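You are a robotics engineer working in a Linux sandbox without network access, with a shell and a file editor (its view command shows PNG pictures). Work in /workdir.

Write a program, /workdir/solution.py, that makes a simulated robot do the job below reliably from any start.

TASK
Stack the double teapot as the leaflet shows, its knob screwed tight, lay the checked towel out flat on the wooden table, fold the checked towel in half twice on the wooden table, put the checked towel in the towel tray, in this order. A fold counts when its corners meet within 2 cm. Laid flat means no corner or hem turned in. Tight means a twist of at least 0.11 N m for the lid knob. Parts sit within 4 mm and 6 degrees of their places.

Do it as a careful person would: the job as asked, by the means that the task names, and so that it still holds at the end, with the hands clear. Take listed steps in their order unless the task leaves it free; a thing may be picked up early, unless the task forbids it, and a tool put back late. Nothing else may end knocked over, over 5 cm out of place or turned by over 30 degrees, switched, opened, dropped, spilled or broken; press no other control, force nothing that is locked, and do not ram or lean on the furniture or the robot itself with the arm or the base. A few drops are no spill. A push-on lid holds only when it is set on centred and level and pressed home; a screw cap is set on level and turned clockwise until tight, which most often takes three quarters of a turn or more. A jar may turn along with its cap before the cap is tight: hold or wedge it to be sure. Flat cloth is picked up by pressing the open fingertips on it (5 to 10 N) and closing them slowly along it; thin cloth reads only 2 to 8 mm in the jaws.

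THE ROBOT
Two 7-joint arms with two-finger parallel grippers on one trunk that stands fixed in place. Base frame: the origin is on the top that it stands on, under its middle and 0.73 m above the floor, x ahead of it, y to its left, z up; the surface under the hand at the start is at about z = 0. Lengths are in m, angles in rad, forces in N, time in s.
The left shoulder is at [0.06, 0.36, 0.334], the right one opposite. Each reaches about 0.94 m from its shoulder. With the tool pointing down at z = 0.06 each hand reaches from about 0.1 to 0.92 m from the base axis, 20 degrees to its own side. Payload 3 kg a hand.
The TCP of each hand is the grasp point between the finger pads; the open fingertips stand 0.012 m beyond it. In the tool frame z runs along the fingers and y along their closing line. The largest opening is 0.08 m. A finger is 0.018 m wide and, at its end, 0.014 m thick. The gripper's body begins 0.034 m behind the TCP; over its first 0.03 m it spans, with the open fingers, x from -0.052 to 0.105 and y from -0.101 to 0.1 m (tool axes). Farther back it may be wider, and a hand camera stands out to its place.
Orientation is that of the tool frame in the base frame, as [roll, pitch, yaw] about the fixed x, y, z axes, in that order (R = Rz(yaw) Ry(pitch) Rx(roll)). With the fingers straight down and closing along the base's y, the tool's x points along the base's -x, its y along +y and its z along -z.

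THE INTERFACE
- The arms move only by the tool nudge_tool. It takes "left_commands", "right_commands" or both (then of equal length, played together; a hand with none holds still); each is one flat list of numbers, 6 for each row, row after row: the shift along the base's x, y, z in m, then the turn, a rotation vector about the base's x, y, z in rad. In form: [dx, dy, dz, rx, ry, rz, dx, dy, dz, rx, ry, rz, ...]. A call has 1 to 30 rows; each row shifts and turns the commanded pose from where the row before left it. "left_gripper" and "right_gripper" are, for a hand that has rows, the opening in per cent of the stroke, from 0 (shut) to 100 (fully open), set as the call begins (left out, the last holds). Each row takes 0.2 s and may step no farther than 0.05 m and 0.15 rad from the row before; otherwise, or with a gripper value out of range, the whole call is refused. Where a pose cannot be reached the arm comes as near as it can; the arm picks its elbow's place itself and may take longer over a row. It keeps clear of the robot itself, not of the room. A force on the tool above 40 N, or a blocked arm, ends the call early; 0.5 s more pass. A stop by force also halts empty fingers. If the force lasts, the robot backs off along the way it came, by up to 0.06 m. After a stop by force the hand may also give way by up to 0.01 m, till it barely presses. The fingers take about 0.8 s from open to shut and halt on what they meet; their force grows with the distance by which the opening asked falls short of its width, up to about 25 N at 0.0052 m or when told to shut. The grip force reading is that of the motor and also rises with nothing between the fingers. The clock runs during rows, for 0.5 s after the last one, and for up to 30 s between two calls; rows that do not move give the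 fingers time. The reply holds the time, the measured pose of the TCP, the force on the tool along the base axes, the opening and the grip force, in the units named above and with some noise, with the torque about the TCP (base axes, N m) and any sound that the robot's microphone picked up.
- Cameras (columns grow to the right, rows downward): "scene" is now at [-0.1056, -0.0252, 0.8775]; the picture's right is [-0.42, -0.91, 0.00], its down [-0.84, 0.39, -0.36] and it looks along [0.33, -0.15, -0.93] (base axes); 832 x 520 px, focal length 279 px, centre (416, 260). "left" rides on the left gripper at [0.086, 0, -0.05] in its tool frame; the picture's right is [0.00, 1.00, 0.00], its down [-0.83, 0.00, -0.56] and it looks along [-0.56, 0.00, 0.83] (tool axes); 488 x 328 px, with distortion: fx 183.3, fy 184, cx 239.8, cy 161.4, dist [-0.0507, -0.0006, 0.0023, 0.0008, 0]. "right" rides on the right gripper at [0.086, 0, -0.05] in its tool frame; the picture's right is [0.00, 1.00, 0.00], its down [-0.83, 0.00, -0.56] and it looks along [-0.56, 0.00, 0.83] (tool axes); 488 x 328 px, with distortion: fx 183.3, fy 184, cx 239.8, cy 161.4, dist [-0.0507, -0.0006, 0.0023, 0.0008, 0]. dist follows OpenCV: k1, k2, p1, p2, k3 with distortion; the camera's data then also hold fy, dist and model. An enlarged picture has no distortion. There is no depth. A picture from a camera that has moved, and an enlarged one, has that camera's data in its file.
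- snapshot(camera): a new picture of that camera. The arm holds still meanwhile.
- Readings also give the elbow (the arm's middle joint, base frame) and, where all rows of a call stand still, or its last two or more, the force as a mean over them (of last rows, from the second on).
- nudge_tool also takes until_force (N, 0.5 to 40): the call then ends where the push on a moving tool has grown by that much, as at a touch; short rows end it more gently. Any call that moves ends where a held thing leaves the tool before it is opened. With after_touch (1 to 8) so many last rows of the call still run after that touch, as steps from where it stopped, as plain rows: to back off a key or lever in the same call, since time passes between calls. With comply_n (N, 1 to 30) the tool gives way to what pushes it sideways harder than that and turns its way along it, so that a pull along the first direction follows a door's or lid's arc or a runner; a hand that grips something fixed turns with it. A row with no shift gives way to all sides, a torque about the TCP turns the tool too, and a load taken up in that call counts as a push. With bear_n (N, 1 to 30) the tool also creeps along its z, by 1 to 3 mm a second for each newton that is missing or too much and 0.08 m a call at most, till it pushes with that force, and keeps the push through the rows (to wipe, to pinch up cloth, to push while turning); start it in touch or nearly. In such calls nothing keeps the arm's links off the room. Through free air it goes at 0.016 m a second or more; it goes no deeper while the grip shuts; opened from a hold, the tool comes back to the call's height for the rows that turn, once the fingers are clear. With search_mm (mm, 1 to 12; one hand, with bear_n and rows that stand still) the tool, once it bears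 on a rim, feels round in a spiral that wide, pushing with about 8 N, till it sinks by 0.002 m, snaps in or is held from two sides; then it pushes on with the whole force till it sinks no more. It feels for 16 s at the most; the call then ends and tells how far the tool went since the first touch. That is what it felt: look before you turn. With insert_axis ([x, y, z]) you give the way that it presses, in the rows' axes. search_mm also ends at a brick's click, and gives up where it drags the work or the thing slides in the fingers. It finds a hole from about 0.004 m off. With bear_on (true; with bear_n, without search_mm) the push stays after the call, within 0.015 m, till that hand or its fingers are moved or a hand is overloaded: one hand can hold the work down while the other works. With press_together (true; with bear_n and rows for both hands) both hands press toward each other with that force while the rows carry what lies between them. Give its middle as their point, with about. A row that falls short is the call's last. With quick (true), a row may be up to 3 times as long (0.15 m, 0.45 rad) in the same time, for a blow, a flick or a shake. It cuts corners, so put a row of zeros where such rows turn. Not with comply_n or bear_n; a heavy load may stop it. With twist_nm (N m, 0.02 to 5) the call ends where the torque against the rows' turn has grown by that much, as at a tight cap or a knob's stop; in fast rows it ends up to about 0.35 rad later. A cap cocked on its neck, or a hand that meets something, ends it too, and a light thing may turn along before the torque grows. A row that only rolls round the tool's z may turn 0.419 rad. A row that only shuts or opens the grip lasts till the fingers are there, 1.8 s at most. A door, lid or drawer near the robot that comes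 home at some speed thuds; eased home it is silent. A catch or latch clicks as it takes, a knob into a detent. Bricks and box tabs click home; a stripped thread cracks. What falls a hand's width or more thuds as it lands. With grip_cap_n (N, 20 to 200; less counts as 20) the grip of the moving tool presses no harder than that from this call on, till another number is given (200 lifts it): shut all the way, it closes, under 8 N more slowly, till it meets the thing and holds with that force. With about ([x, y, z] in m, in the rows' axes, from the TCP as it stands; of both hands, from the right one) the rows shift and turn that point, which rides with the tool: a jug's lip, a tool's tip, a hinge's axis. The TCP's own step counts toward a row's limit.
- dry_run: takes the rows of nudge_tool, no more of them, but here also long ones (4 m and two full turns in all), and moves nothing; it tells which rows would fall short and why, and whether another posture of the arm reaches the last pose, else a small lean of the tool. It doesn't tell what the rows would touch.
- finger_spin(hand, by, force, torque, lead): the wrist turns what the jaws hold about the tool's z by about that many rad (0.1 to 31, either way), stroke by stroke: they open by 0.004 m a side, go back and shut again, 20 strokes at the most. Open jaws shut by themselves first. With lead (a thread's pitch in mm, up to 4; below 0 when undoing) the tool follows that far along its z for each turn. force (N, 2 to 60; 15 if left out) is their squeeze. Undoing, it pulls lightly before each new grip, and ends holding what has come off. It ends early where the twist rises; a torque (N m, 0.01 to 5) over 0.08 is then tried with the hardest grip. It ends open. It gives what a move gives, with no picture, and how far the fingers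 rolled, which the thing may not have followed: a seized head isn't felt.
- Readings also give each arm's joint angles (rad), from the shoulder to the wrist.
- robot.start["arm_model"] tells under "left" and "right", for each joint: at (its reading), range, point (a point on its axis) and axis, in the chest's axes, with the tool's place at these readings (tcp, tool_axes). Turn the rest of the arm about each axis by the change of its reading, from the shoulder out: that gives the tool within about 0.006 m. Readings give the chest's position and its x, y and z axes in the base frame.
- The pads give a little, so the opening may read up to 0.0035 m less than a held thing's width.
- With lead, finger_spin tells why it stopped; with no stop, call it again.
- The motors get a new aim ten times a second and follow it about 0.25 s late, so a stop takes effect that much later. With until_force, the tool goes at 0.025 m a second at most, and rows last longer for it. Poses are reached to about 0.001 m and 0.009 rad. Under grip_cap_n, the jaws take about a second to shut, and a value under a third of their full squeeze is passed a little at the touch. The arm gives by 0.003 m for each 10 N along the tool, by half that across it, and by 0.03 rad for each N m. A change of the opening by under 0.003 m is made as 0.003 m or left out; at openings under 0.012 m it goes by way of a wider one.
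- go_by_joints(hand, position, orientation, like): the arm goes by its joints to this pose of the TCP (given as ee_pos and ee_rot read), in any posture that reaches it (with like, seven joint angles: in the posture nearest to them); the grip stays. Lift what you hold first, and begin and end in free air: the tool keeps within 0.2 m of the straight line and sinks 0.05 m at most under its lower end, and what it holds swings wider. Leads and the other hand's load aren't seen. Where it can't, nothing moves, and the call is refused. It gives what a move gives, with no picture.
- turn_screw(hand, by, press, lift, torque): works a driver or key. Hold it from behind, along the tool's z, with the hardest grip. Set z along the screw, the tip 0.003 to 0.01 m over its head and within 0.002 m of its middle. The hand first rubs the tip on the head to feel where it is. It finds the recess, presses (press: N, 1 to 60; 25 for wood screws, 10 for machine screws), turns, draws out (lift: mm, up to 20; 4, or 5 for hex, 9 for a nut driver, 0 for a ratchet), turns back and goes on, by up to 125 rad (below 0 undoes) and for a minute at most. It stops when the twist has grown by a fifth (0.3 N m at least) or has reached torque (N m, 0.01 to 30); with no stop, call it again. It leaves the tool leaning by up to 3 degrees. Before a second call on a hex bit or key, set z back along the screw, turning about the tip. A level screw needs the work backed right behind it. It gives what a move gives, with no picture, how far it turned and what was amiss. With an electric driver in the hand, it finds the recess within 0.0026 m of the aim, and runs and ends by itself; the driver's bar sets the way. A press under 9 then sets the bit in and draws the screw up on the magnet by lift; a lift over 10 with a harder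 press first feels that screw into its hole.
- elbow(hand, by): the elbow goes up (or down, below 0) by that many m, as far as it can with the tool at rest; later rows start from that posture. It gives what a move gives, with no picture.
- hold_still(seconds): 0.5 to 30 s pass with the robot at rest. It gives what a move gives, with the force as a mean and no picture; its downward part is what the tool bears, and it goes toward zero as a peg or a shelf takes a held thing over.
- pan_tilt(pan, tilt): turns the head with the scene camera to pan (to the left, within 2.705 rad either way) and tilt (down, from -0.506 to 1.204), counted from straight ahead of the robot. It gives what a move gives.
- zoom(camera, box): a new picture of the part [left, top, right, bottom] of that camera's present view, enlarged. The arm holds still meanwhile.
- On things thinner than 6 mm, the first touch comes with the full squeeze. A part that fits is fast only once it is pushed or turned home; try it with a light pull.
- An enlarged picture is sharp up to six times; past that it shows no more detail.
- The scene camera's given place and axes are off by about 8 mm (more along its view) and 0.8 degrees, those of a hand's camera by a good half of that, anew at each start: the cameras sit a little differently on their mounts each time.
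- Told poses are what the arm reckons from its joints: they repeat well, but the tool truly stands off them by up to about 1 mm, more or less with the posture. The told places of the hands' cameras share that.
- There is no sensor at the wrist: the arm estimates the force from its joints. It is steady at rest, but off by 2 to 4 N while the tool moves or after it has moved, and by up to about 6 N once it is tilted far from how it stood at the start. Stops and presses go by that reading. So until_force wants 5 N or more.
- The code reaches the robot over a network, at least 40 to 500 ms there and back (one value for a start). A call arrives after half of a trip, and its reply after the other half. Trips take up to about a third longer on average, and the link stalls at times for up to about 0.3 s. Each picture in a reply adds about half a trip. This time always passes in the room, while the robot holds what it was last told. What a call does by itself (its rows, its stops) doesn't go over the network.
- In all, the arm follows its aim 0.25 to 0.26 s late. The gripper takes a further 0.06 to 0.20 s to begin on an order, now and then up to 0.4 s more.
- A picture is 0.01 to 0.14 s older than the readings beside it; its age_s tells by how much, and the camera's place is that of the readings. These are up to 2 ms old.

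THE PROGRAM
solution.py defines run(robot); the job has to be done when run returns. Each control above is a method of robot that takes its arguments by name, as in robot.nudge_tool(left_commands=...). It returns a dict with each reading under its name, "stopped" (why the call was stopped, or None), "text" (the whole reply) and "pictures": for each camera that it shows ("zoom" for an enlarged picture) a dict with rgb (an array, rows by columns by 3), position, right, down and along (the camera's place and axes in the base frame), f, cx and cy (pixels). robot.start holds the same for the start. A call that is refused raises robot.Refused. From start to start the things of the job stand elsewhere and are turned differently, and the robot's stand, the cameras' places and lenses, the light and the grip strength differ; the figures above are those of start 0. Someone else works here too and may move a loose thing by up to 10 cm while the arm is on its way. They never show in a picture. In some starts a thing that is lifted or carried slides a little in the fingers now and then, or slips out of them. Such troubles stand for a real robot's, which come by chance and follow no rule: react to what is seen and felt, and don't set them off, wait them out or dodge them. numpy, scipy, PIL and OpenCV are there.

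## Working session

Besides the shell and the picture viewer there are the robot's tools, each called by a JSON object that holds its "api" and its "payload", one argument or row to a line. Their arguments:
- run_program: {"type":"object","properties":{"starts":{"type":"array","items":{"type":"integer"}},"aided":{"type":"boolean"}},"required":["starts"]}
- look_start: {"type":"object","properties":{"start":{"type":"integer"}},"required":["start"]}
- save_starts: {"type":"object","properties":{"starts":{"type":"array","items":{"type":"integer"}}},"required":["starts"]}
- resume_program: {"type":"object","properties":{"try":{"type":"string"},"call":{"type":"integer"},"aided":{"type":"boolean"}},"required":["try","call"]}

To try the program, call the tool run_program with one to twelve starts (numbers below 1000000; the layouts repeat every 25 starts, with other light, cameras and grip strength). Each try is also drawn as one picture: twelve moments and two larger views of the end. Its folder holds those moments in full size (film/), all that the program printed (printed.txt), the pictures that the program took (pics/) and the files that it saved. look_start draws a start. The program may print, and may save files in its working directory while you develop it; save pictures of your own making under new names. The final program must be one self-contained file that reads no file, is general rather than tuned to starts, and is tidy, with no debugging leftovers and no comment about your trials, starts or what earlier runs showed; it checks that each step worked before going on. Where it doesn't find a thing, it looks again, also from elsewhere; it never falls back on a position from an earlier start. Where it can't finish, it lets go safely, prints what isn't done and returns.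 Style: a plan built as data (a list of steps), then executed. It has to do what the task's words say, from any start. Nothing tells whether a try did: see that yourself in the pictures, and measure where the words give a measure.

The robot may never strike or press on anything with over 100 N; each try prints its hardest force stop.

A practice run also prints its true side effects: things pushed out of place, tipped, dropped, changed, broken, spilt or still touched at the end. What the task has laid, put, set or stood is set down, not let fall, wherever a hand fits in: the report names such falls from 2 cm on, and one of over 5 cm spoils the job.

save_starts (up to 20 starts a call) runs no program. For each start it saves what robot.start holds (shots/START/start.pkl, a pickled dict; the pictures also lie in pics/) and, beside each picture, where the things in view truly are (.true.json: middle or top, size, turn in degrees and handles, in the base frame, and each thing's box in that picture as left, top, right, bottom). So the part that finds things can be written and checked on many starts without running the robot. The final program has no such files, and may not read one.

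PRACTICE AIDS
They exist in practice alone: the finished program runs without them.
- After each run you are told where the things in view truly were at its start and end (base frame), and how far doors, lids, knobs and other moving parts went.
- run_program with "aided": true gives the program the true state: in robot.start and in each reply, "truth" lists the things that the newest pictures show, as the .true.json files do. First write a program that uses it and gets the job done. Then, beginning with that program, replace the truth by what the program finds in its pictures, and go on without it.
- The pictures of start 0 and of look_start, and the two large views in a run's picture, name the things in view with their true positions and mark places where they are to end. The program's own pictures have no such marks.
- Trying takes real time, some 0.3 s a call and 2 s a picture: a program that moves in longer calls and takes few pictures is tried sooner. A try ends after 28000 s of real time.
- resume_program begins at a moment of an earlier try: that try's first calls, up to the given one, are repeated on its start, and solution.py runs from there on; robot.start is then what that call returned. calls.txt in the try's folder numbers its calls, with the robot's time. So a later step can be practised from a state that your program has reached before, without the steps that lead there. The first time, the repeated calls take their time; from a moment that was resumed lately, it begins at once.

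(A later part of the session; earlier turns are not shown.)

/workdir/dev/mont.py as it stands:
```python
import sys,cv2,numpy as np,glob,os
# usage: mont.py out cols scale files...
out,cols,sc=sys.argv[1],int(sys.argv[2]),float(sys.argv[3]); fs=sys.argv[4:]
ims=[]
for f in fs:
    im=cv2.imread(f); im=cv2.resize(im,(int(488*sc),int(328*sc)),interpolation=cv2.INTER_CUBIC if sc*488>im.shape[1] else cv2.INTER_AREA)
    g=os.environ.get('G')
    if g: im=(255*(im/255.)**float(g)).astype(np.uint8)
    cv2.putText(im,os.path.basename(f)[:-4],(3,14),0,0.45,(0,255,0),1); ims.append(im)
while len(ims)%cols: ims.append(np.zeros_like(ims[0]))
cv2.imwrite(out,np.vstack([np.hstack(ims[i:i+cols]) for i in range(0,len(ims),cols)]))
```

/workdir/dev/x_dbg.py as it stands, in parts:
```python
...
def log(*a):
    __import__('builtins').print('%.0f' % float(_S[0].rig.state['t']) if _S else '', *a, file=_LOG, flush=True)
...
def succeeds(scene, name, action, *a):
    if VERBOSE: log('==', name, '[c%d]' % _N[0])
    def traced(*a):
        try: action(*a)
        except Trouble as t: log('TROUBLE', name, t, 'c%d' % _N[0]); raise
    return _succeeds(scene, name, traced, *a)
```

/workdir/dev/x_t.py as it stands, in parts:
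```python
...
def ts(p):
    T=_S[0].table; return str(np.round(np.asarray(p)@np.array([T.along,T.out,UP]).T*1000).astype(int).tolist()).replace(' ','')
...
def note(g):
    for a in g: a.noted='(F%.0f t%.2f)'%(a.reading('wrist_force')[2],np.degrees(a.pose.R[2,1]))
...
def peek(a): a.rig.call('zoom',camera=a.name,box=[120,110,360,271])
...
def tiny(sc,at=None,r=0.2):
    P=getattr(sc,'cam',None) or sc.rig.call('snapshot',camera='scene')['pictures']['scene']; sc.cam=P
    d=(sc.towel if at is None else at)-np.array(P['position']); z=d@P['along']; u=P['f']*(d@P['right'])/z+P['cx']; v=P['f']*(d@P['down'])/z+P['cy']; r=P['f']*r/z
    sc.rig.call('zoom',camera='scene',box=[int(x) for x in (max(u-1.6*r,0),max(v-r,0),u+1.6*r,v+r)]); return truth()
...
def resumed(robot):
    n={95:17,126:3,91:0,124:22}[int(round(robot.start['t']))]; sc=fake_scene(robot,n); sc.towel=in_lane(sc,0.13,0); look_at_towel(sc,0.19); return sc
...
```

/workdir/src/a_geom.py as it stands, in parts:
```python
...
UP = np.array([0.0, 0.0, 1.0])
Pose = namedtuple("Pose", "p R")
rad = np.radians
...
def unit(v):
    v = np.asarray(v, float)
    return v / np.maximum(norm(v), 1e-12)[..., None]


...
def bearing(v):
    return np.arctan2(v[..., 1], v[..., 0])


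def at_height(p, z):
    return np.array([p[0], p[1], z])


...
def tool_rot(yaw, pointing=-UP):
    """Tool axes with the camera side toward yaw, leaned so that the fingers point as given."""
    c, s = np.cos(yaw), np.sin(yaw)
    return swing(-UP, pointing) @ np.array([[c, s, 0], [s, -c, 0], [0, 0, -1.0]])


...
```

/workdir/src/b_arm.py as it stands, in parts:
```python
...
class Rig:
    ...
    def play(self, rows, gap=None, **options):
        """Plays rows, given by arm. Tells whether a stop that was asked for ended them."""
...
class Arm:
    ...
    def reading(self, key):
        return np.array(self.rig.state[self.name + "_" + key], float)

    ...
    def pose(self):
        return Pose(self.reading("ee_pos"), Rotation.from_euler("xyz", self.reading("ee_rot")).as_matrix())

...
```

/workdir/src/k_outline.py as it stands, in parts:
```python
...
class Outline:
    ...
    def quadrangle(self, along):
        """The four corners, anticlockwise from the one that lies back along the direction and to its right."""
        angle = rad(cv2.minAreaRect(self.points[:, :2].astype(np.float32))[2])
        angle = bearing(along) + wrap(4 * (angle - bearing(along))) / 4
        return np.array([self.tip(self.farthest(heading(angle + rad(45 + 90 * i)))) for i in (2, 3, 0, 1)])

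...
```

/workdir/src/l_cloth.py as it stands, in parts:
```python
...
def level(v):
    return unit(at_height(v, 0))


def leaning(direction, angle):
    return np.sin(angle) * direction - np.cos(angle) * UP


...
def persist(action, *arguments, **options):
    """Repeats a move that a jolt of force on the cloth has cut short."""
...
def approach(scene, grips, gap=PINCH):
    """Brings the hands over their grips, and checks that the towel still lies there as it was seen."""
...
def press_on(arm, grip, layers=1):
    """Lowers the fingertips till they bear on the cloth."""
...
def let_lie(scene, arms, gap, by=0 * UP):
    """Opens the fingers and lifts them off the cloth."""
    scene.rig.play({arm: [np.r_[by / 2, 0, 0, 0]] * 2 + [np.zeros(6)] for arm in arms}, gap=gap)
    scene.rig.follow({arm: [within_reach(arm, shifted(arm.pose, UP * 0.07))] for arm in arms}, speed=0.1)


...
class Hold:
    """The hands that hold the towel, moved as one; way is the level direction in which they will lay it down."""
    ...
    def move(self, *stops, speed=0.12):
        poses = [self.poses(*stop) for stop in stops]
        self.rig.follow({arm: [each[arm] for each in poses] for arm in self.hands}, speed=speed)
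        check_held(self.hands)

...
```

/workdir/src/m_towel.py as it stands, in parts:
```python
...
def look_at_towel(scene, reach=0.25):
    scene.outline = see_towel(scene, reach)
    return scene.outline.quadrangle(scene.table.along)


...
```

{"api": "run_program", "payload": {
  "starts": [0,3,17,22,5,12],
  "aided": true
}}

```text
start 0: the program ran to its end; ended at 152 s after 70 calls; force stops 0; side effects: none; picture: runs/059_start0/film.png
truly, at the start (base frame, m): enamel kettle middle [0.559, -0.315, 0.06], turned 45.0 degrees; enamel teapot middle [0.643, -0.446, 0.05], turned 45.0 degrees; tea strainer middle [0.757, -0.478, 0.028], turned 127.0 degrees; teapot lid middle [0.852, -0.378, 0.02], turned 0.0 degrees; knob collar middle [0.612, -0.112, 0.004], turned 166.0 degrees; lid knob middle [0.751, -0.333, 0.02], turned -158.0 degrees; checked towel middle [0.356, -0.076, 0.01], its own corners [[0.54, -0.034, 0.001], [0.321, 0.109, 0.019], [0.355, -0.083, 0.014], [0.387, -0.279, 0.002]], 59% lying open; wooden table top [0.265, -0.251, 0.0], turned 135.0 degrees; towel tray top [0.182, 0.142, 0.004], turned 123.0 degrees; teapot leaflet middle [0.471, -0.629, 0.133], turned 139.0 degrees; drying board middle [0.622, -0.339, 0.005], turned 135.0 degrees
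truly, at the end (base frame, m): enamel kettle middle [0.559, -0.315, 0.06], turned 45.0 degrees; enamel teapot middle [0.643, -0.446, 0.05], turned 45.0 degrees; tea strainer middle [0.757, -0.478, 0.028], turned 127.0 degrees; teapot lid middle [0.852, -0.378, 0.02], turned 0.0 degrees; knob collar middle [0.612, -0.112, 0.004], turned 166.0 degrees; lid knob middle [0.751, -0.333, 0.02], turned -158.0 degrees; checked towel middle [0.426, -0.082, 0.008], its own corners [[0.431, 0.037, 0.001], [0.426, 0.022, 0.002], [0.446, 0.037, 0.001], [0.434, 0.002, 0.001]], 27% lying open; wooden table top [0.265, -0.251, 0.0], turned 135.0 degrees; towel tray top [0.182, 0.142, 0.004], turned 123.0 degrees; towel tray middle [0.182, 0.142, 0.015], turned 123.0 degrees

start 3: the program ran to its end; ended at 169 s after 70 calls; force stops 0; side effects: none; picture: runs/059_start3/film.png
truly, at the start (base frame, m): enamel kettle middle [0.605, -0.349, 0.06], turned 44.0 degrees; enamel teapot middle [0.751, -0.553, 0.04], turned -140.0 degrees; tea strainer middle [0.862, -0.429, 0.028], turned 155.0 degrees; teapot lid middle [0.804, -0.262, 0.026], turned -2.0 degrees; knob collar middle [0.852, -0.325, 0.011], turned -171.0 degrees; lid knob middle [0.54, -0.245, 0.01], turned -37.0 degrees; checked towel middle [0.377, -0.12, 0.01], its own corners [[0.563, -0.093, 0.001], [0.346, 0.078, 0.001], [0.375, -0.127, 0.012], [0.392, -0.325, 0.002]], 60% lying open; wooden table top [0.301, -0.286, 0.0], turned 135.0 degrees; towel tray top [0.204, 0.082, 0.004], turned 136.0 degrees; teapot leaflet middle [0.462, -0.656, 0.133], turned 127.0 degrees
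truly, at the end (base frame, m): enamel kettle middle [0.605, -0.349, 0.06], turned 44.0 degrees; enamel teapot middle [0.751, -0.553, 0.04], turned -140.0 degrees; tea strainer middle [0.862, -0.429, 0.028], turned 155.0 degrees; teapot lid middle [0.804, -0.262, 0.026], turned -2.0 degrees; knob collar middle [0.852, -0.325, 0.011], turned -171.0 degrees; lid knob middle [0.543, -0.249, 0.01], turned -34.0 degrees; checked towel middle [0.46, -0.125, 0.009], its own corners [[0.485, -0.024, 0.004], [0.481, -0.026, 0.003], [0.47, -0.001, 0.001], [0.486, -0.035, 0.001]], 27% lying open; wooden table top [0.301, -0.286, 0.0], turned 135.0 degrees; towel tray top [0.204, 0.082, 0.004], turned 136.0 degrees; towel tray middle [0.204, 0.082, 0.015], turned 136.0 degrees

start 17: the program ran to its end; ended at 158 s after 71 calls; force stops 1, the hardest at 40 N; side effects: none; picture: runs/059_start17/film.png
truly, at the start (base frame, m): enamel kettle middle [0.559, -0.315, 0.06], turned 45.0 degrees; enamel teapot middle [0.643, -0.446, 0.05], turned 45.0 degrees; tea strainer middle [0.81, -0.436, 0.028], turned 46.0 degrees; teapot lid middle [0.711, -0.206, 0.03], turned -113.0 degrees; knob collar middle [0.843, -0.371, 0.004], turned -67.0 degrees; lid knob middle [0.615, -0.077, 0.01], turned 43.0 degrees; checked towel middle [0.365, -0.117, 0.01], its own corners [[0.553, -0.107, 0.001], [0.354, 0.083, 0.001], [0.363, -0.124, 0.013], [0.361, -0.322, 0.002]], 59% lying open; wooden table top [0.265, -0.251, 0.0], turned 135.0 degrees; towel tray top [0.168, 0.143, 0.004], turned 126.0 degrees; teapot leaflet middle [0.456, -0.652, 0.133], turned 125.0 degrees; drying board middle [0.622, -0.339, 0.005], turned 135.0 degrees
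truly, at the end (base frame, m): enamel kettle middle [0.559, -0.315, 0.06], turned 45.0 degrees; enamel teapot middle [0.643, -0.446, 0.05], turned 45.0 degrees; tea strainer middle [0.81, -0.436, 0.028], turned 46.0 degrees; teapot lid middle [0.711, -0.206, 0.03], turned -113.0 degrees; knob collar middle [0.843, -0.371, 0.004], turned -67.0 degrees; lid knob middle [0.615, -0.077, 0.01], turned 43.0 degrees; checked towel middle [0.422, -0.081, 0.006], its own corners [[0.433, 0.041, 0.001], [0.432, 0.028, 0.003], [0.445, 0.037, 0.001], [0.482, -0.01, 0.001]], 26% lying open; wooden table top [0.265, -0.251, 0.0], turned 135.0 degrees; towel tray top [0.168, 0.143, 0.004], turned 126.0 degrees; towel tray middle [0.168, 0.143, 0.015], turned 126.0 degrees

start 22: the program ran to its end; ended at 155 s after 71 calls; force stops 1, the hardest at 40 N; side effects: none; picture: runs/059_start22/film.png
truly, at the start (base frame, m): enamel kettle middle [0.57, -0.386, 0.06], turned 46.0 degrees; enamel teapot middle [0.658, -0.515, 0.05], turned 46.0 degrees; tea strainer middle [0.864, -0.374, 0.028], turned 30.0 degrees; teapot lid middle [0.727, -0.338, 0.03], turned 136.0 degrees; knob collar middle [0.816, -0.602, 0.004], turned 1.0 degrees; lid knob middle [0.605, -0.183, 0.01], turned 104.0 degrees; checked towel middle [0.352, -0.211, 0.01], its own corners [[0.537, -0.18, 0.001], [0.318, -0.013, 0.001], [0.351, -0.219, 0.013], [0.37, -0.415, 0.002]], 60% lying open; wooden table top [0.265, -0.322, 0.0], turned 135.0 degrees; towel tray top [0.175, 0.12, 0.004], turned 137.0 degrees; teapot leaflet middle [0.481, -0.71, 0.133], turned 143.0 degrees
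truly, at the end (base frame, m): enamel kettle middle [0.57, -0.386, 0.06], turned 46.0 degrees; enamel teapot middle [0.658, -0.515, 0.05], turned 46.0 degrees; tea strainer middle [0.864, -0.374, 0.028], turned 30.0 degrees; teapot lid middle [0.727, -0.338, 0.03], turned 136.0 degrees; knob collar middle [0.816, -0.602, 0.004], turned 1.0 degrees; lid knob middle [0.605, -0.183, 0.01], turned 104.0 degrees; checked towel middle [0.422, -0.149, 0.007], its own corners [[0.438, -0.026, 0.001], [0.444, -0.041, 0.003], [0.455, -0.036, 0.001], [0.441, -0.087, 0.002]], 26% lying open; wooden table top [0.265, -0.322, 0.0], turned 135.0 degrees; towel tray top [0.175, 0.12, 0.004], turned 137.0 degrees

start 5: the program ran to its end; ended at 198 s after 82 calls; force stops 0; side effects: none; picture: runs/059_start5/film.png
truly, at the start (base frame, m): enamel kettle middle [0.559, -0.315, 0.06], turned 45.0 degrees; enamel teapot middle [0.733, -0.476, 0.045], turned 49.0 degrees; tea strainer middle [0.85, -0.352, 0.032], turned -153.0 degrees; teapot lid middle [0.762, -0.23, 0.026], turned 89.0 degrees; knob collar middle [0.516, -0.124, 0.004], turned 52.0 degrees; lid knob middle [0.677, -0.117, 0.01], turned -78.0 degrees; checked towel middle [0.387, -0.03, 0.01], its own corners [[0.573, -0.005, 0.001], [0.36, 0.169, 0.001], [0.385, -0.038, 0.012], [0.399, -0.235, 0.002]], 60% lying open; wooden table top [0.265, -0.251, 0.0], turned 135.0 degrees; towel tray top [0.156, 0.129, 0.004], turned 133.0 degrees; teapot leaflet middle [0.49, -0.661, 0.133], turned 138.0 degrees; drying board middle [0.622, -0.339, 0.005], turned 135.0 degrees
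truly, at the end (base frame, m): enamel kettle middle [0.559, -0.315, 0.06], turned 45.0 degrees; enamel teapot middle [0.733, -0.476, 0.045], turned 49.0 degrees; tea strainer middle [0.85, -0.352, 0.032], turned -153.0 degrees; teapot lid middle [0.762, -0.23, 0.026], turned 89.0 degrees; knob collar middle [0.516, -0.124, 0.004], turned 52.0 degrees; lid knob middle [0.677, -0.117, 0.01], turned -78.0 degrees; checked towel middle [0.415, -0.089, 0.008], its own corners [[0.414, 0.032, 0.001], [0.409, -0.002, 0.003], [0.434, 0.028, 0.006], [0.435, -0.016, 0.005]], 26% lying open; wooden table top [0.265, -0.251, 0.0], turned 135.0 degrees; towel tray top [0.156, 0.129, 0.004], turned 133.0 degrees; towel tray middle [0.156, 0.129, 0.015], turned 133.0 degrees

start 12: the program ran to its end; ended at 175 s after 84 calls; force stops 2, the hardest at 40 N; side effects: none; picture: runs/059_start12/film.png
truly, at the start (base frame, m): enamel kettle middle [0.558, -0.316, 0.06], turned 45.0 degrees; enamel teapot middle [0.698, -0.502, 0.046], turned -126.0 degrees; tea strainer middle [0.82, -0.277, 0.032], turned 147.0 degrees; teapot lid middle [0.857, -0.382, 0.02], turned -89.0 degrees; knob collar middle [0.572, -0.047, 0.004], turned 131.0 degrees; lid knob middle [0.718, -0.18, 0.01], turned -179.0 degrees; checked towel middle [0.315, -0.086, 0.01], its own corners [[0.502, -0.074, 0.001], [0.3, 0.113, 0.001], [0.312, -0.094, 0.013], [0.313, -0.292, 0.002]], 59% lying open; wooden table top [0.265, -0.251, 0.0], turned 135.0 degrees; towel tray top [0.144, 0.168, 0.004], turned 121.0 degrees; drying board middle [0.622, -0.339, 0.005], turned 135.0 degrees; teapot leaflet middle [0.463, -0.617, 0.133], turned 135.0 degrees
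truly, at the end (base frame, m): enamel kettle middle [0.558, -0.316, 0.06], turned 45.0 degrees; enamel teapot middle [0.698, -0.502, 0.046], turned -126.0 degrees; tea strainer middle [0.82, -0.277, 0.032], turned 147.0 degrees; teapot lid middle [0.857, -0.382, 0.02], turned -89.0 degrees; knob collar middle [0.572, -0.047, 0.004], turned 131.0 degrees; lid knob middle [0.718, -0.18, 0.01], turned -179.0 degrees; checked towel middle [0.404, -0.085, 0.007], its own corners [[0.412, 0.028, 0.003], [0.408, 0.012, 0.005], [0.41, 0.039, 0.001], [0.427, -0.021, 0.008]], 26% lying open; wooden table top [0.265, -0.251, 0.0], turned 135.0 degrees; towel tray top [0.144, 0.168, 0.004], turned 121.0 degrees
```

```bash
cd /workdir; ./lg 059; dev/last 4 0.5 059
```

```text
-- 059_start0
26   pinch l 2.8 (F2 t-0.03) r 2.8 (F3 t0.09)
50   see 0.1129 [291 390 300 388] mis 15 c21 open 0.99 top 0.011 z [1 2]
72   pinch l 2.8 (F2 t-0.09) r 2.4 (F4 t-0.03)
94   see 0.0576 [305 192 308 199] mis 10 c39 F1 [-13,8,0] [-8,3,1] hem [0,1,-1]
117   pinch r 4.4 (F7 t-0.02)
128   pinch l 3.8 (F4 t-0.20)
152   see 0.0295 [113 188 149 210] mis 35 c70 F2 37 [[-11,7,1],[-4,-8,2],[-1,17,1],[16,-16,1]] z34
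152 TROUBLE fold2 the second fold is not neat c70
-- 059_start12
44    spike in row 1 (right hand 22
46    spike in row 1 (right hand 24
49   pinch l 2.5 (F0 t-0.09) r 2.5 (F0 t0.60)
74   see 0.1130 [290 382 294 386] mis 14 c35 open 1.0 top 0.017 z [1 1]
94   pinch l 3.0 (F3 t0.03) r 2.7 (F4 t0.09)
117   see 0.0579 [306 189 307 199] mis 8 c53 F1 [-13,7,0] [-15,1,2] hem [2,0,-2]
137   pinch r 4.3 (F7 t-0.03)
151   pinch l 4.3 (F4 t-0.09)
175   see 0.0302 [157 194 156 180] mis 8 c84 F2 62 [[-11,8,3],[-3,-6,5],[-20,14,1],[34,-16,8]] z27
-- 059_start17
22    spike in row 1 (right hand 11
26   pinch l 2.6 (F3 t-0.03) r 2.6 (F2 t0.78)
51   see 0.1139 [291 396 300 392] mis 12 c22 open 1.0 top 0.014 z [1 4]
73   pinch l 2.9 (F4 t-0.21) r 2.6 (F6 t0.21)
95   see 0.0580 [305 195 306 200] mis 10 c40 F1 [-15,9,0] [-8,3,-2] hem [-1,2,-2]
120   pinch r 6.2 (F7 t-0.03)
133   pinch l 7.2 (F2 t-0.09)
158   see 0.0301 [111 184 159 205] mis 34 c71 F2 70 [[-23,1,1],[-14,-8,3],[-11,7,1],[48,0,1]] z27
158 TROUBLE fold2 the second fold is not neat c71
-- 059_start22
23    spike in row 1 (right hand 11
25   pinch l 2.4 (F3 t0.09) r 3.0 (F2 t0.32)
50   see 0.1135 [292 387 296 391] mis 13 c22 open 0.99 top 0.012 z [1 1]
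71   pinch l 3.0 (F3 t0.09) r 3.0 (F5 t0.09)
93   see 0.0581 [301 192 309 200] mis 7 c40 F1 [-15,8,0] [-11,1,2] hem [2,2,-2]
119   pinch r 4.2 (F4 t0.09)
131   pinch l 4.5 (F3 t0.09)
154   see 0.0290 [142 189 159 176] mis 17 c71 F2 61 [[-20,11,1],[-5,4,3],[-1,16,1],[25,-30,2]] z31
-- 059_start3
29   pinch l 3.1 (F2 t0.03) r 2.7 (F1 t-0.09)
55   see 0.1132 [290 389 297 390] mis 19 c21 open 1.0 top 0.014 z [1 1]
79   pinch l 3.1 (F4 t-0.09) r 2.7 (F3 t0.09)
102   see 0.0576 [305 193 304 200] mis 10 c39 F1 [-11,10,0] [-8,1,2] hem [1,1,-2]
124   pinch r 7.4 (F2 t0.09)
141   pinch l 4.7 (F1 t-0.09)
168   see 0.0305 [159 189 173 157] mis 15 c70 F2 37 [[5,1,4],[4,-3,3],[-22,7,1],[13,-6,1]] z35
168 TROUBLE fold2 the second fold is not neat c70
-- 059_start5
55   pinch l 2.9 (F3 t0.38) r 2.9 (F4 t0.32)
81   see 0.1139 [290 387 301 392] mis 13 c33 open 0.99 top 0.01 z [1 1]
105   pinch l 2.7 (F4 t0.21) r 2.8 (F7 t0.09)
129   see 0.0580 [303 191 302 199] mis 8 c51 F1 [-24,25,0] [-7,1,2] hem [-4,5,-2]
153   pinch r 4.1 (F6 t0.20)
170   pinch l 5.3 (F3 t-0.02)
197   see 0.0307 [113 197 164 192] mis 33 c82 F2 52 [[-22,9,1],[-1,-19,3],[-5,20,6],[27,-10,5]] z34
197 TROUBLE fold2 the second fold is not neat c82
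```

View /workdir/pics/m0.png

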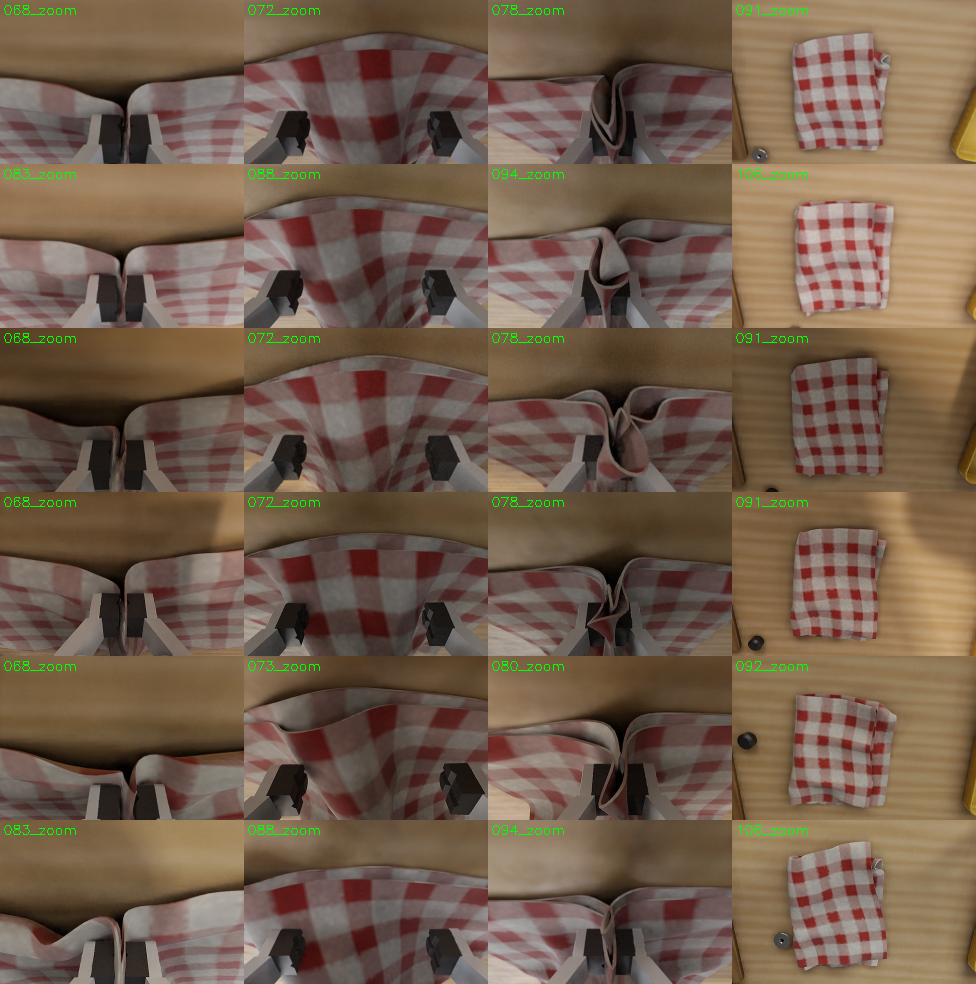

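```bash
cd /workdir
cat >> dev/x_t.py <<'E'
def scoop_grip(edge,outward,camera,w=0.05,out=0.01,tilt=6):
    th=rad(tilt); return Pose(at_height(edge-outward*(w/2-out-0.012*np.sin(th)),0.012+(w/2+0.014)*np.sin(th)),tool_rot(bearing(camera),leaning(-outward,th)))
def scoop(sc,grips,outward,w=0.05,tilt=6,steps=5):
    for a,g in grips.items(): press_on(a,g,2)
    dz={a:a.pose.p[2]-g.p[2] for a,g in grips.items()}
    for k in range(1,steps+1): persist(sc.rig.play,{a:[np.r_[(-outward-UP*np.sin(rad(tilt))*(k<steps))*w/4/steps,0,0,0]]*2 for a in grips},gap=w*(1-k/steps))
    persist(sc.rig.play,{a:[np.zeros(6)] for a in grips},gap=0)
    sc.rig.play({a:[np.r_[UP*0.006,0,0,0]]*2 for a in grips})
    log('  scoop',*['%s dz %.1f gap %.1f'%(a.name[0],1000*dz[a],1000*a.gap) for a in grips])
def end_grip(sc,w=0.05,out=0.01,inset=0.016):
    T=sc.table; Q=sc.outline.quadrangle(T.along); sc.Q=Q; up=level(Q[3]-Q[0]); way=np.cross(UP,up)
    grips={sc.left:scoop_grip(Q[3]-inset*up,way,up,w,out),sc.right:scoop_grip(Q[0]+inset*up,way,-up,w,out)}
    approach(sc,grips,w); scoop(sc,grips,way,w); return way
def rel(sc,label,o=None):
    C=tiny(sc,r=0.2); log('  ',label,ts(C-(sc.right.pose.p*[1,1,0] if o is None else o))); return C
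def valley(sc,stage=2,z=0.03):
    T=sc.table; way=end_grip(sc); Q=sc.Q; peek(sc.right); rel(sc,'held')
    hold=Hold(sc,sc.arms,way); m=hold.middle; goal=(Q[1]+Q[2])/2; w2=np.cross(UP,level(Q[2]-Q[1])); mid=(m+goal)/2
    end=at_height(goal+0.035*w2,z)
    hold.move((at_height(m+0.3*(mid-m),0.08),way),(at_height(mid,0.125),unit(way+w2),6),(at_height(mid+0.7*(end-mid),0.08),w2,6),speed=0.08)
    hold.move((end,w2,6),speed=0.04); peek(sc.right); rel(sc,'before')
    for k in range(2): sc.rig.play({a:[np.r_[w2*0.006,0,0,0]]*2 for a in sc.arms},gap=0.025*(k+1))
    peek(sc.right); rel(sc,'open')
    sc.rig.play({a:[np.r_[-w2*0.01,0,0,0]]*5 for a in sc.arms}); let_lie(sc,sc.arms,0.05)
    sc.towel=at_height(goal+0.07*w2,0); look_at_towel(sc,0.14)
def zfold(sc,z=0.035,short=0.035,drag=0.05,pair=(2,3)):
    T=sc.table; way=end_grip(sc); peek(sc.right); rel(sc,'held')
    hold=Hold(sc,sc.arms,way); m=hold.middle; L=0.26; t0=at_height(m-0.07*way,0); way=-T.along
    hold.move((at_height(m-0.1*way,0.15),way),(at_height(t0+drag*way,L+0.03),way,-6),speed=0.1); peek(sc.right)
    hold.move((at_height(t0-0.03*way,L-0.02),way,-6),(at_height(t0-0.16*way,0.125),way,-6),speed=0.06)
    hold.move((at_height(t0-0.10*way,0.075),way,-6),speed=0.06); peek(sc.right); C=rel(sc,'draped')
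    target=C[list(pair)].mean(0); d=target-sc.right.pose.p; now=np.mean([a.pose.p for a in sc.arms],0)
    inward=level(sc.left.pose.p-sc.right.pose.p); side=1 if abs(d@inward)<0.1 else -1
    if side<0: d=target-sc.left.pose.p
    end=at_height(now+d+0.016*inward*side-short*way,z)
    hold.move((end-0.02*way,way,-6),(end,way,-6),speed=0.04); peek(sc.right); rel(sc,'before')
    let_lie(sc,sc.arms,0.06,0.02*way); sc.towel=at_height(end-0.04*way,0); look_at_towel(sc,0.14)
E
cat > dev/x_e.py <<'E'
def run(robot):
    sc=resumed(robot)
    succeeds(sc,'fold2',{3:valley,0:zfold}[sc.n])
E
./mx
```

```text
(no output)
```

{"api": "resume_program", "payload": {
  "try": "048_start3",
  "call": 51,
  "aided": true
}}

```text
start 3: the program ran to its end; ended at 180 s after 33 calls; force stops 0; side effects: none; picture: runs/060_start3/film.png
truly, at the start (base frame, m): enamel kettle middle [0.605, -0.349, 0.06], turned 44.0 degrees; enamel teapot middle [0.751, -0.553, 0.04], turned -140.0 degrees; tea strainer middle [0.862, -0.429, 0.028], turned 155.0 degrees; teapot lid middle [0.804, -0.262, 0.026], turned -2.0 degrees; knob collar middle [0.852, -0.325, 0.011], turned -171.0 degrees; lid knob middle [0.54, -0.245, 0.01], turned -37.0 degrees; checked towel middle [0.377, -0.12, 0.01], its own corners [[0.563, -0.093, 0.001], [0.346, 0.078, 0.001], [0.375, -0.127, 0.012], [0.392, -0.325, 0.002]], 60% lying open; wooden table top [0.301, -0.286, 0.0], turned 135.0 degrees; towel tray top [0.204, 0.082, 0.004], turned 136.0 degrees; teapot leaflet middle [0.462, -0.656, 0.133], turned 127.0 degrees
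truly, at the end (base frame, m): enamel kettle middle [0.608, -0.352, 0.06], turned 44.0 degrees; enamel teapot middle [0.751, -0.553, 0.041], turned -140.0 degrees; tea strainer middle [0.862, -0.429, 0.028], turned 155.0 degrees; teapot lid middle [0.804, -0.262, 0.026], turned -2.0 degrees; knob collar middle [0.852, -0.325, 0.011], turned -171.0 degrees; lid knob middle [0.542, -0.248, 0.01], turned -35.0 degrees; checked towel middle [0.528, -0.133, 0.007], its own corners [[0.452, -0.056, 0.002], [0.507, -0.251, 0.004], [0.511, -0.258, 0.001], [0.506, -0.247, 0.001]], 28% lying open; wooden table top [0.301, -0.286, 0.0], turned 135.0 degrees; towel tray top [0.204, 0.082, 0.004], turned 136.0 degrees; drying board middle [0.669, -0.374, 0.005], turned 134.0 degrees
```

{"api": "resume_program", "payload": {
  "try": "048_start0",
  "call": 39,
  "aided": true
}}

```text
start 0: the program ran to its end; ended at 101 s after 5 calls; force stops 0; side effects: none; picture: runs/061_start0/film.png
truly, at the start (base frame, m): enamel kettle middle [0.559, -0.315, 0.06], turned 45.0 degrees; enamel teapot middle [0.643, -0.446, 0.05], turned 45.0 degrees; tea strainer middle [0.757, -0.478, 0.028], turned 127.0 degrees; teapot lid middle [0.852, -0.378, 0.02], turned 0.0 degrees; knob collar middle [0.612, -0.112, 0.004], turned 166.0 degrees; lid knob middle [0.751, -0.333, 0.02], turned -158.0 degrees; checked towel middle [0.356, -0.076, 0.01], its own corners [[0.54, -0.034, 0.001], [0.321, 0.109, 0.019], [0.355, -0.083, 0.014], [0.387, -0.279, 0.002]], 59% lying open; wooden table top [0.265, -0.251, 0.0], turned 135.0 degrees; towel tray top [0.182, 0.142, 0.004], turned 123.0 degrees; teapot leaflet middle [0.471, -0.629, 0.133], turned 139.0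 degrees; drying board middle [0.622, -0.339, 0.005], turned 135.0 degrees
truly, at the end (base frame, m): enamel kettle middle [0.559, -0.315, 0.06], turned 45.0 degrees; enamel teapot middle [0.643, -0.446, 0.05], turned 45.0 degrees; tea strainer middle [0.757, -0.478, 0.028], turned 127.0 degrees; teapot lid middle [0.852, -0.378, 0.02], turned 0.0 degrees; knob collar middle [0.612, -0.112, 0.004], turned 166.0 degrees; lid knob middle [0.751, -0.333, 0.02], turned -158.0 degrees; checked towel middle [0.428, -0.045, 0.002], its own corners [[0.25, -0.002, 0.003], [0.257, -0.008, 0.004], [0.461, -0.216, 0.001], [0.461, -0.207, 0.001]], 51% lying open; wooden table top [0.265, -0.251, 0.0], turned 135.0 degrees; towel tray top [0.182, 0.142, 0.004], turned 123.0 degrees; towel tray middle [0.182, 0.142, 0.015], turned 123.0 degrees
```

```bash
cd /workdir; ./lg 060; ./lg 061; ls runs/060*/pics runs/061*/pics | grep -v json | tr '\n' ' '
```

```text
-- 060_start3
128   see 0.0597 [303 204 303 198] mis 8 c3 F1 [-12,-1,-2] [-11,6,1] hem [14,198,-2]
154   scoop l dz 0.1 gap 2.0 r dz 0.0 gap 2.0
154    held [[-18,-11,4],[0,-13,19],[268,-16,1],[257,-10,2]]
163    before [[-142,89,2],[0,-14,24],[36,-19,1],[26,-12,2]]
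166    open [[-135,70,1],[22,0,31],[65,-4,1],[53,0,2]]
180   see 0.0315 [136 196 143 209] mis 42 c33 F2 210 [[-134,74,2],[43,-25,4],[51,-27,1],[40,-23,1]] z38
-- 061_start0
93   see 0.0595 [300 201 307 200] mis 8 c3 F1 [-9,-1,-1] [-6,6,0] hem [12,198,-2]
101    call 5 in row 19 (left hand): the arm was blocked (arm near the other arm); the [] [0.2733, -0.0022, 0.0662]
101 TROUBLE fold2 stopped in row 19 (left hand): the arm was blocked (arm near the other arm); the commanded pose is now the measured one c5
runs/060_start3/pics: 070_zoom.png 073_zoom.png 077_zoom.png 090_zoom.png 091_scene.png 092_zoom.png 096_zoom.png 097_zoom.png 100_zoom.png 101_zoom.png 108_zoom.png  runs/061_start0/pics: 054_zoom.png 057_zoom.png 
```

```bash
cd /workdir; dev/mp 4 0.55 060 3:077,090,096,100,092,097,101,108; sed -n '/^def hand_boxes/,/^$/p' src/*.py
```

```text
def hand_boxes(gap):
    """The hand as boxes (low and high corners) in the tool's frame; the fingers come first."""
    fingers = [((-wide, gap / 2, back), (wide, gap / 2 + thick, front))
               for wide, thick, back, front in ((0.009, 0.016, -0.01, 0.012), (0.011, 0.027, -0.034, -0.01))]
    fingers += [((low[0], -high[1], low[2]), (high[0], -low[1], high[2])) for low, high in fingers]
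    return np.array(fingers + [((-0.027, -0.101, -0.11), (0.027, 0.101, -0.034)), ((-0.052, -0.02, -0.11), (0, 0.02, -0.034)),
                               ((0, -0.025, -0.11), (0.112, 0.025, -0.034)), ((-0.046, -0.046, -0.2), (0.046, 0.046, -0.11))])
```

View /workdir/pics/m0.png

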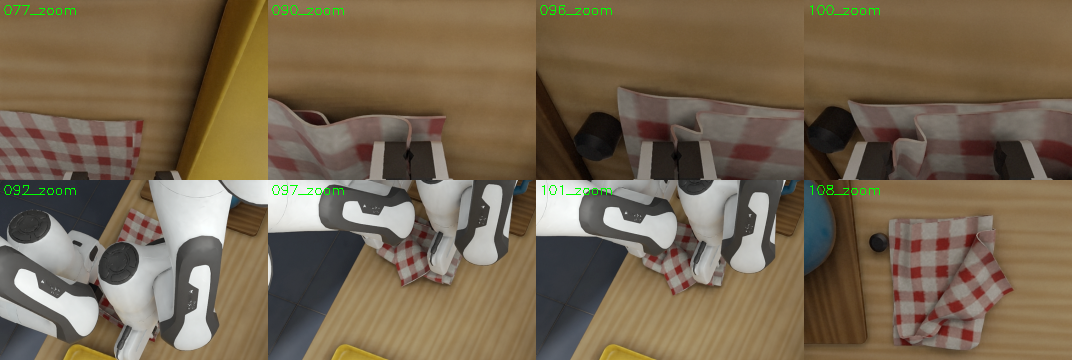

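```bash
cd /workdir
python - <<'E'
p='dev/x_t.py'; s=open(p).read()
i=s.index('def scoop_grip'); j=s.index('def rel(')
s=s[:i]+'''SC=dict(w=0.05,out=0.008,tilt=3,deep=0.001,sink=0.7,steps=5,inset=0.016)
def scoop_grip(edge,outward,camera,lean=0):
    w,out,th=SC['w'],SC['out'],rad(SC['tilt']); pointing=unit(-UP-np.tan(th)*outward+np.tan(rad(lean))*camera)
    return Pose(at_height(edge-outward*(w/2-out),(w/2+0.014)*np.sin(th)+0.009*abs(np.sin(rad(lean))))-0.012*pointing,tool_rot(bearing(camera),pointing))
def scoop(sc,grips,outward):
    w,steps=SC['w'],SC['steps']
    for a,g in grips.items(): press_on(a,g,2)
    dz={a:a.pose.p[2]-g.p[2] for a,g in grips.items()}
    persist(sc.rig.play,{a:[np.r_[-UP*SC['deep'],0,0,0]] for a in grips}); note(grips); F=[]
    for k in range(1,steps+1):
        persist(sc.rig.play,{a:[np.r_[(-outward-UP*np.sin(rad(SC['tilt']))*SC['sink'])*w/4/steps,0,0,0]]*2 for a in grips},gap=w*(1-k/steps)); F.append(int(sc.right.reading('wrist_force')[2]))
        if k in (1,3): peek(sc.right)
    persist(sc.rig.play,{a:[np.zeros(6)] for a in grips},gap=0)
    sc.rig.play({a:[np.r_[UP*0.006,0,0,0]]*2 for a in grips})
    log('  scoop',*['%s dz %.1f %s gap %.1f'%(a.name[0],1000*dz[a],a.noted,1000*a.gap) for a in grips],F)
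def end_grip(sc):
    T=sc.table; Q=sc.outline.quadrangle(T.along); sc.Q=Q; up=level(Q[3]-Q[0]); way=np.cross(UP,up); inset=SC['inset']
    grips={sc.left:scoop_grip(Q[3]-inset*up,way,up,-12),sc.right:scoop_grip(Q[0]+inset*up,way,-up)}
    approach(sc,grips,SC['w']); scoop(sc,grips,way); return way
'''+s[j:]
s=s.replace("end=at_height(goal+0.035*w2,z)\n","end=at_height(goal+0.035*w2,z); shift=0.03*way; hold.move((m+shift+0.02*UP,way),speed=0.05); m,mid,end,goal=m+shift,mid+shift,end+shift,goal+shift\n")
open(p,'w').write(s)
E
cat > dev/x_e.py <<'E'
def run(robot):
    sc=resumed(robot)
    SC.update({3:dict(),0:dict(),17:dict(out=-0.008,tilt=2),22:dict(w=0.04)}[sc.n])
    succeeds(sc,'fold2',{3:valley,0:zfold,17:zfold,22:valley}[sc.n])
E
./mx
```

```text
(no output)
```

{"api": "resume_program", "payload": {
  "try": "048_start3",
  "call": 51,
  "aided": true
}}

```text
start 3: the program ran to its end; ended at 184 s after 37 calls; force stops 0; side effects: none; picture: runs/062_start3/film.png
truly, at the start (base frame, m): enamel kettle middle [0.605, -0.349, 0.06], turned 44.0 degrees; enamel teapot middle [0.751, -0.553, 0.04], turned -140.0 degrees; tea strainer middle [0.862, -0.429, 0.028], turned 155.0 degrees; teapot lid middle [0.804, -0.262, 0.026], turned -2.0 degrees; knob collar middle [0.852, -0.325, 0.011], turned -171.0 degrees; lid knob middle [0.54, -0.245, 0.01], turned -37.0 degrees; checked towel middle [0.377, -0.12, 0.01], its own corners [[0.563, -0.093, 0.001], [0.346, 0.078, 0.001], [0.375, -0.127, 0.012], [0.392, -0.325, 0.002]], 60% lying open; wooden table top [0.301, -0.286, 0.0], turned 135.0 degrees; towel tray top [0.204, 0.082, 0.004], turned 136.0 degrees; teapot leaflet middle [0.462, -0.656, 0.133], turned 127.0 degrees
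truly, at the end (base frame, m): enamel kettle middle [0.605, -0.349, 0.06], turned 44.0 degrees; enamel teapot middle [0.751, -0.553, 0.04], turned -140.0 degrees; tea strainer middle [0.862, -0.429, 0.028], turned 155.0 degrees; teapot lid middle [0.804, -0.262, 0.026], turned -2.0 degrees; knob collar middle [0.852, -0.325, 0.011], turned -171.0 degrees; lid knob middle [0.542, -0.248, 0.01], turned -35.0 degrees; checked towel middle [0.508, -0.128, 0.006], its own corners [[0.495, -0.24, 0.017], [0.505, -0.246, 0.001], [0.474, -0.242, 0.002], [0.476, -0.231, 0.001]], 27% lying open; wooden table top [0.301, -0.286, 0.0], turned 135.0 degrees; towel tray top [0.204, 0.082, 0.004], turned 136.0 degrees; drying board middle [0.669, -0.374, 0.005], turned 134.0 degrees
```

{"api": "resume_program", "payload": {
  "try": "048_start0",
  "call": 39,
  "aided": true
}}

```text
start 0: the program ran to its end; ended at 117 s after 23 calls; force stops 0; side effects: check towel is still touched; picture: runs/063_start0/film.png
truly, at the start (base frame, m): enamel kettle middle [0.559, -0.315, 0.06], turned 45.0 degrees; enamel teapot middle [0.643, -0.446, 0.05], turned 45.0 degrees; tea strainer middle [0.757, -0.478, 0.028], turned 127.0 degrees; teapot lid middle [0.852, -0.378, 0.02], turned 0.0 degrees; knob collar middle [0.612, -0.112, 0.004], turned 166.0 degrees; lid knob middle [0.751, -0.333, 0.02], turned -158.0 degrees; checked towel middle [0.356, -0.076, 0.01], its own corners [[0.54, -0.034, 0.001], [0.321, 0.109, 0.019], [0.355, -0.083, 0.014], [0.387, -0.279, 0.002]], 59% lying open; wooden table top [0.265, -0.251, 0.0], turned 135.0 degrees; towel tray top [0.182, 0.142, 0.004], turned 123.0 degrees; teapot leaflet middle [0.471, -0.629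, 0.133], turned 139.0 degrees; drying board middle [0.622, -0.339, 0.005], turned 135.0 degrees
truly, at the end (base frame, m): enamel kettle middle [0.559, -0.315, 0.06], turned 45.0 degrees; enamel teapot middle [0.643, -0.446, 0.05], turned 45.0 degrees; tea strainer middle [0.757, -0.478, 0.028], turned 127.0 degrees; teapot lid middle [0.852, -0.378, 0.02], turned 0.0 degrees; knob collar middle [0.612, -0.112, 0.004], turned 166.0 degrees; lid knob middle [0.751, -0.333, 0.02], turned -158.0 degrees; checked towel middle [0.435, -0.053, 0.014], its own corners [[0.303, -0.052, 0.045], [0.3, -0.049, 0.057], [0.457, -0.217, 0.001], [0.458, -0.207, 0.001]], 40% lying open; wooden table top [0.265, -0.251, 0.0], turned 135.0 degrees; towel tray top [0.182, 0.142, 0.004], turned 123.0 degrees; towel tray middle [0.182, 0.142, 0.015], turned 123.0 degrees; drying board middle [0.622, -0.339, 0.005], turned 135.0 degrees
```

{"api": "resume_program", "payload": {
  "try": "048_start17",
  "call": 40,
  "aided": true
}}

```text
start 17: the program ran to its end; ended at 153 s after 38 calls; force stops 0; side effects: none; picture: runs/064_start17/film.png
truly, at the start (base frame, m): enamel kettle middle [0.559, -0.315, 0.06], turned 45.0 degrees; enamel teapot middle [0.643, -0.446, 0.05], turned 45.0 degrees; tea strainer middle [0.81, -0.436, 0.028], turned 46.0 degrees; teapot lid middle [0.711, -0.206, 0.03], turned -113.0 degrees; knob collar middle [0.843, -0.371, 0.004], turned -67.0 degrees; lid knob middle [0.615, -0.077, 0.01], turned 43.0 degrees; checked towel middle [0.365, -0.117, 0.01], its own corners [[0.553, -0.107, 0.001], [0.354, 0.083, 0.001], [0.363, -0.124, 0.013], [0.361, -0.322, 0.002]], 59% lying open; wooden table top [0.265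, -0.251, 0.0], turned 135.0 degrees; towel tray top [0.168, 0.143, 0.004], turned 126.0 degrees; teapot leaflet middle [0.456, -0.652, 0.133], turned 125.0 degrees; drying board middle [0.622, -0.339, 0.005], turned 135.0 degrees
truly, at the end (base frame, m): enamel kettle middle [0.559, -0.315, 0.06], turned 45.0 degrees; enamel teapot middle [0.643, -0.446, 0.05], turned 45.0 degrees; tea strainer middle [0.81, -0.436, 0.028], turned 46.0 degrees; teapot lid middle [0.711, -0.206, 0.03], turned -113.0 degrees; knob collar middle [0.843, -0.371, 0.004], turned -67.0 degrees; lid knob middle [0.615, -0.077, 0.01], turned 43.0 degrees; checked towel middle [0.505, -0.026, 0.01], its own corners [[0.46, -0.072, 0.007], [0.395, -0.037, 0.001], [0.38, -0.112, 0.002], [0.411, 0.01, 0.001]], 29% lying open; wooden table top [0.265, -0.251, 0.0], turned 135.0 degrees; towel tray top [0.168, 0.143, 0.004], turned 126.0 degrees
```

```bash
cd /workdir; ./lg 062; ./lg 063; ./lg 064; ls runs/06[234]*/pics | grep -v json | sed 's/_zoom.png//' | tr '\n' ' '
```

```text
-- 062_start3
128   see 0.0597 [303 204 303 198] mis 8 c3 F1 [-12,-1,-2] [-11,6,1] hem [14,198,-2]
157   scoop l dz 0.1 (F3 t2.84) gap 4.7 r dz 0.3 (F5 t-3.07) gap 3.5 [2, 2, 3, 4, 5]
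157    held [[-1,-12,13],[-2,-10,41],[257,-19,1],[247,-13,2]]
168    before [[0,-12,19],[-4,-10,46],[32,-26,2],[25,-18,1]]
171    open [[11,-9,8],[3,-9,25],[57,-25,2],[50,-17,1]]
184   see 0.0315 [156 150 144 217] mis 29 c37 F2 32 [[5,5,17],[17,8,1],[-8,-11,2],[-14,-2,1]] z34
-- 063_start0
93   see 0.0595 [300 201 307 200] mis 8 c3 F1 [-9,-1,-1] [-6,6,0] hem [12,198,-2]
115   scoop l dz -0.2 (F4 t2.67) gap 5.4 r dz 0.1 (F3 t-2.90) gap 7.0 [4, 3, 6, 7, 6]
115    held [[-1,-14,10],[-5,-13,21],[255,-21,1],[248,-14,1]]
116    call 23  ['right handthe arm can: row 4 (row 4: the arm would meet the other arm; short by 0.017 m and 0.0 rad)'] [0.3132, -0.0428, 0.0594]
116 TROUBLE fold2 the left arm falls short c23
-- 064_start17
97   see 0.0605 [304 226 309 199] mis 20 c3 F1 [-11,-1,-2] [-9,9,0] hem [13,208,-3]
122   scoop l dz 2.2 (F2 t2.05) gap 4.3 r dz 1.5 (F5 t-1.81) gap 11.8 [3, 3, 4, 4, 6]
122    held [[-15,-14,1],[-6,-12,13],[242,-17,1],[234,-8,1]]
136    draped [[-5,60,2],[-7,-11,62],[-86,3,3],[-129,123,1]]
140    before [[34,13,8],[-6,-12,23],[7,-72,3],[-57,37,1]]
152   see 0.0324 [ 81 213 164 232] mis 38 c38 F2 125 [[48,21,7],[-23,-1,1],[20,-64,2],[-45,44,1]] z40
runs/062_start3/pics: 070 073 077 084 087 093 094_scene.png 095 100 101 104 105 112  runs/063_start0/pics: 054 057 061 068 071 077 078_scene.png 079  runs/064_start17/pics: 055 058 062 069 072 078 079_scene.png 080 082 086 087 090 091 097 099 
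```

```bash
cd /workdir; f=""; for a in 062_start3:084,087,093,100,104,112 063_start0:068,071,077 064_start17:069,072,078; do for p in $(echo ${a#*:} | tr , ' '); do f="$f runs/${a%%:*}/pics/${p}_zoom.png"; done; done; G=0.7 python dev/mont.py pics/m0.png 3 0.7 $f
```

```text
(no output)
```

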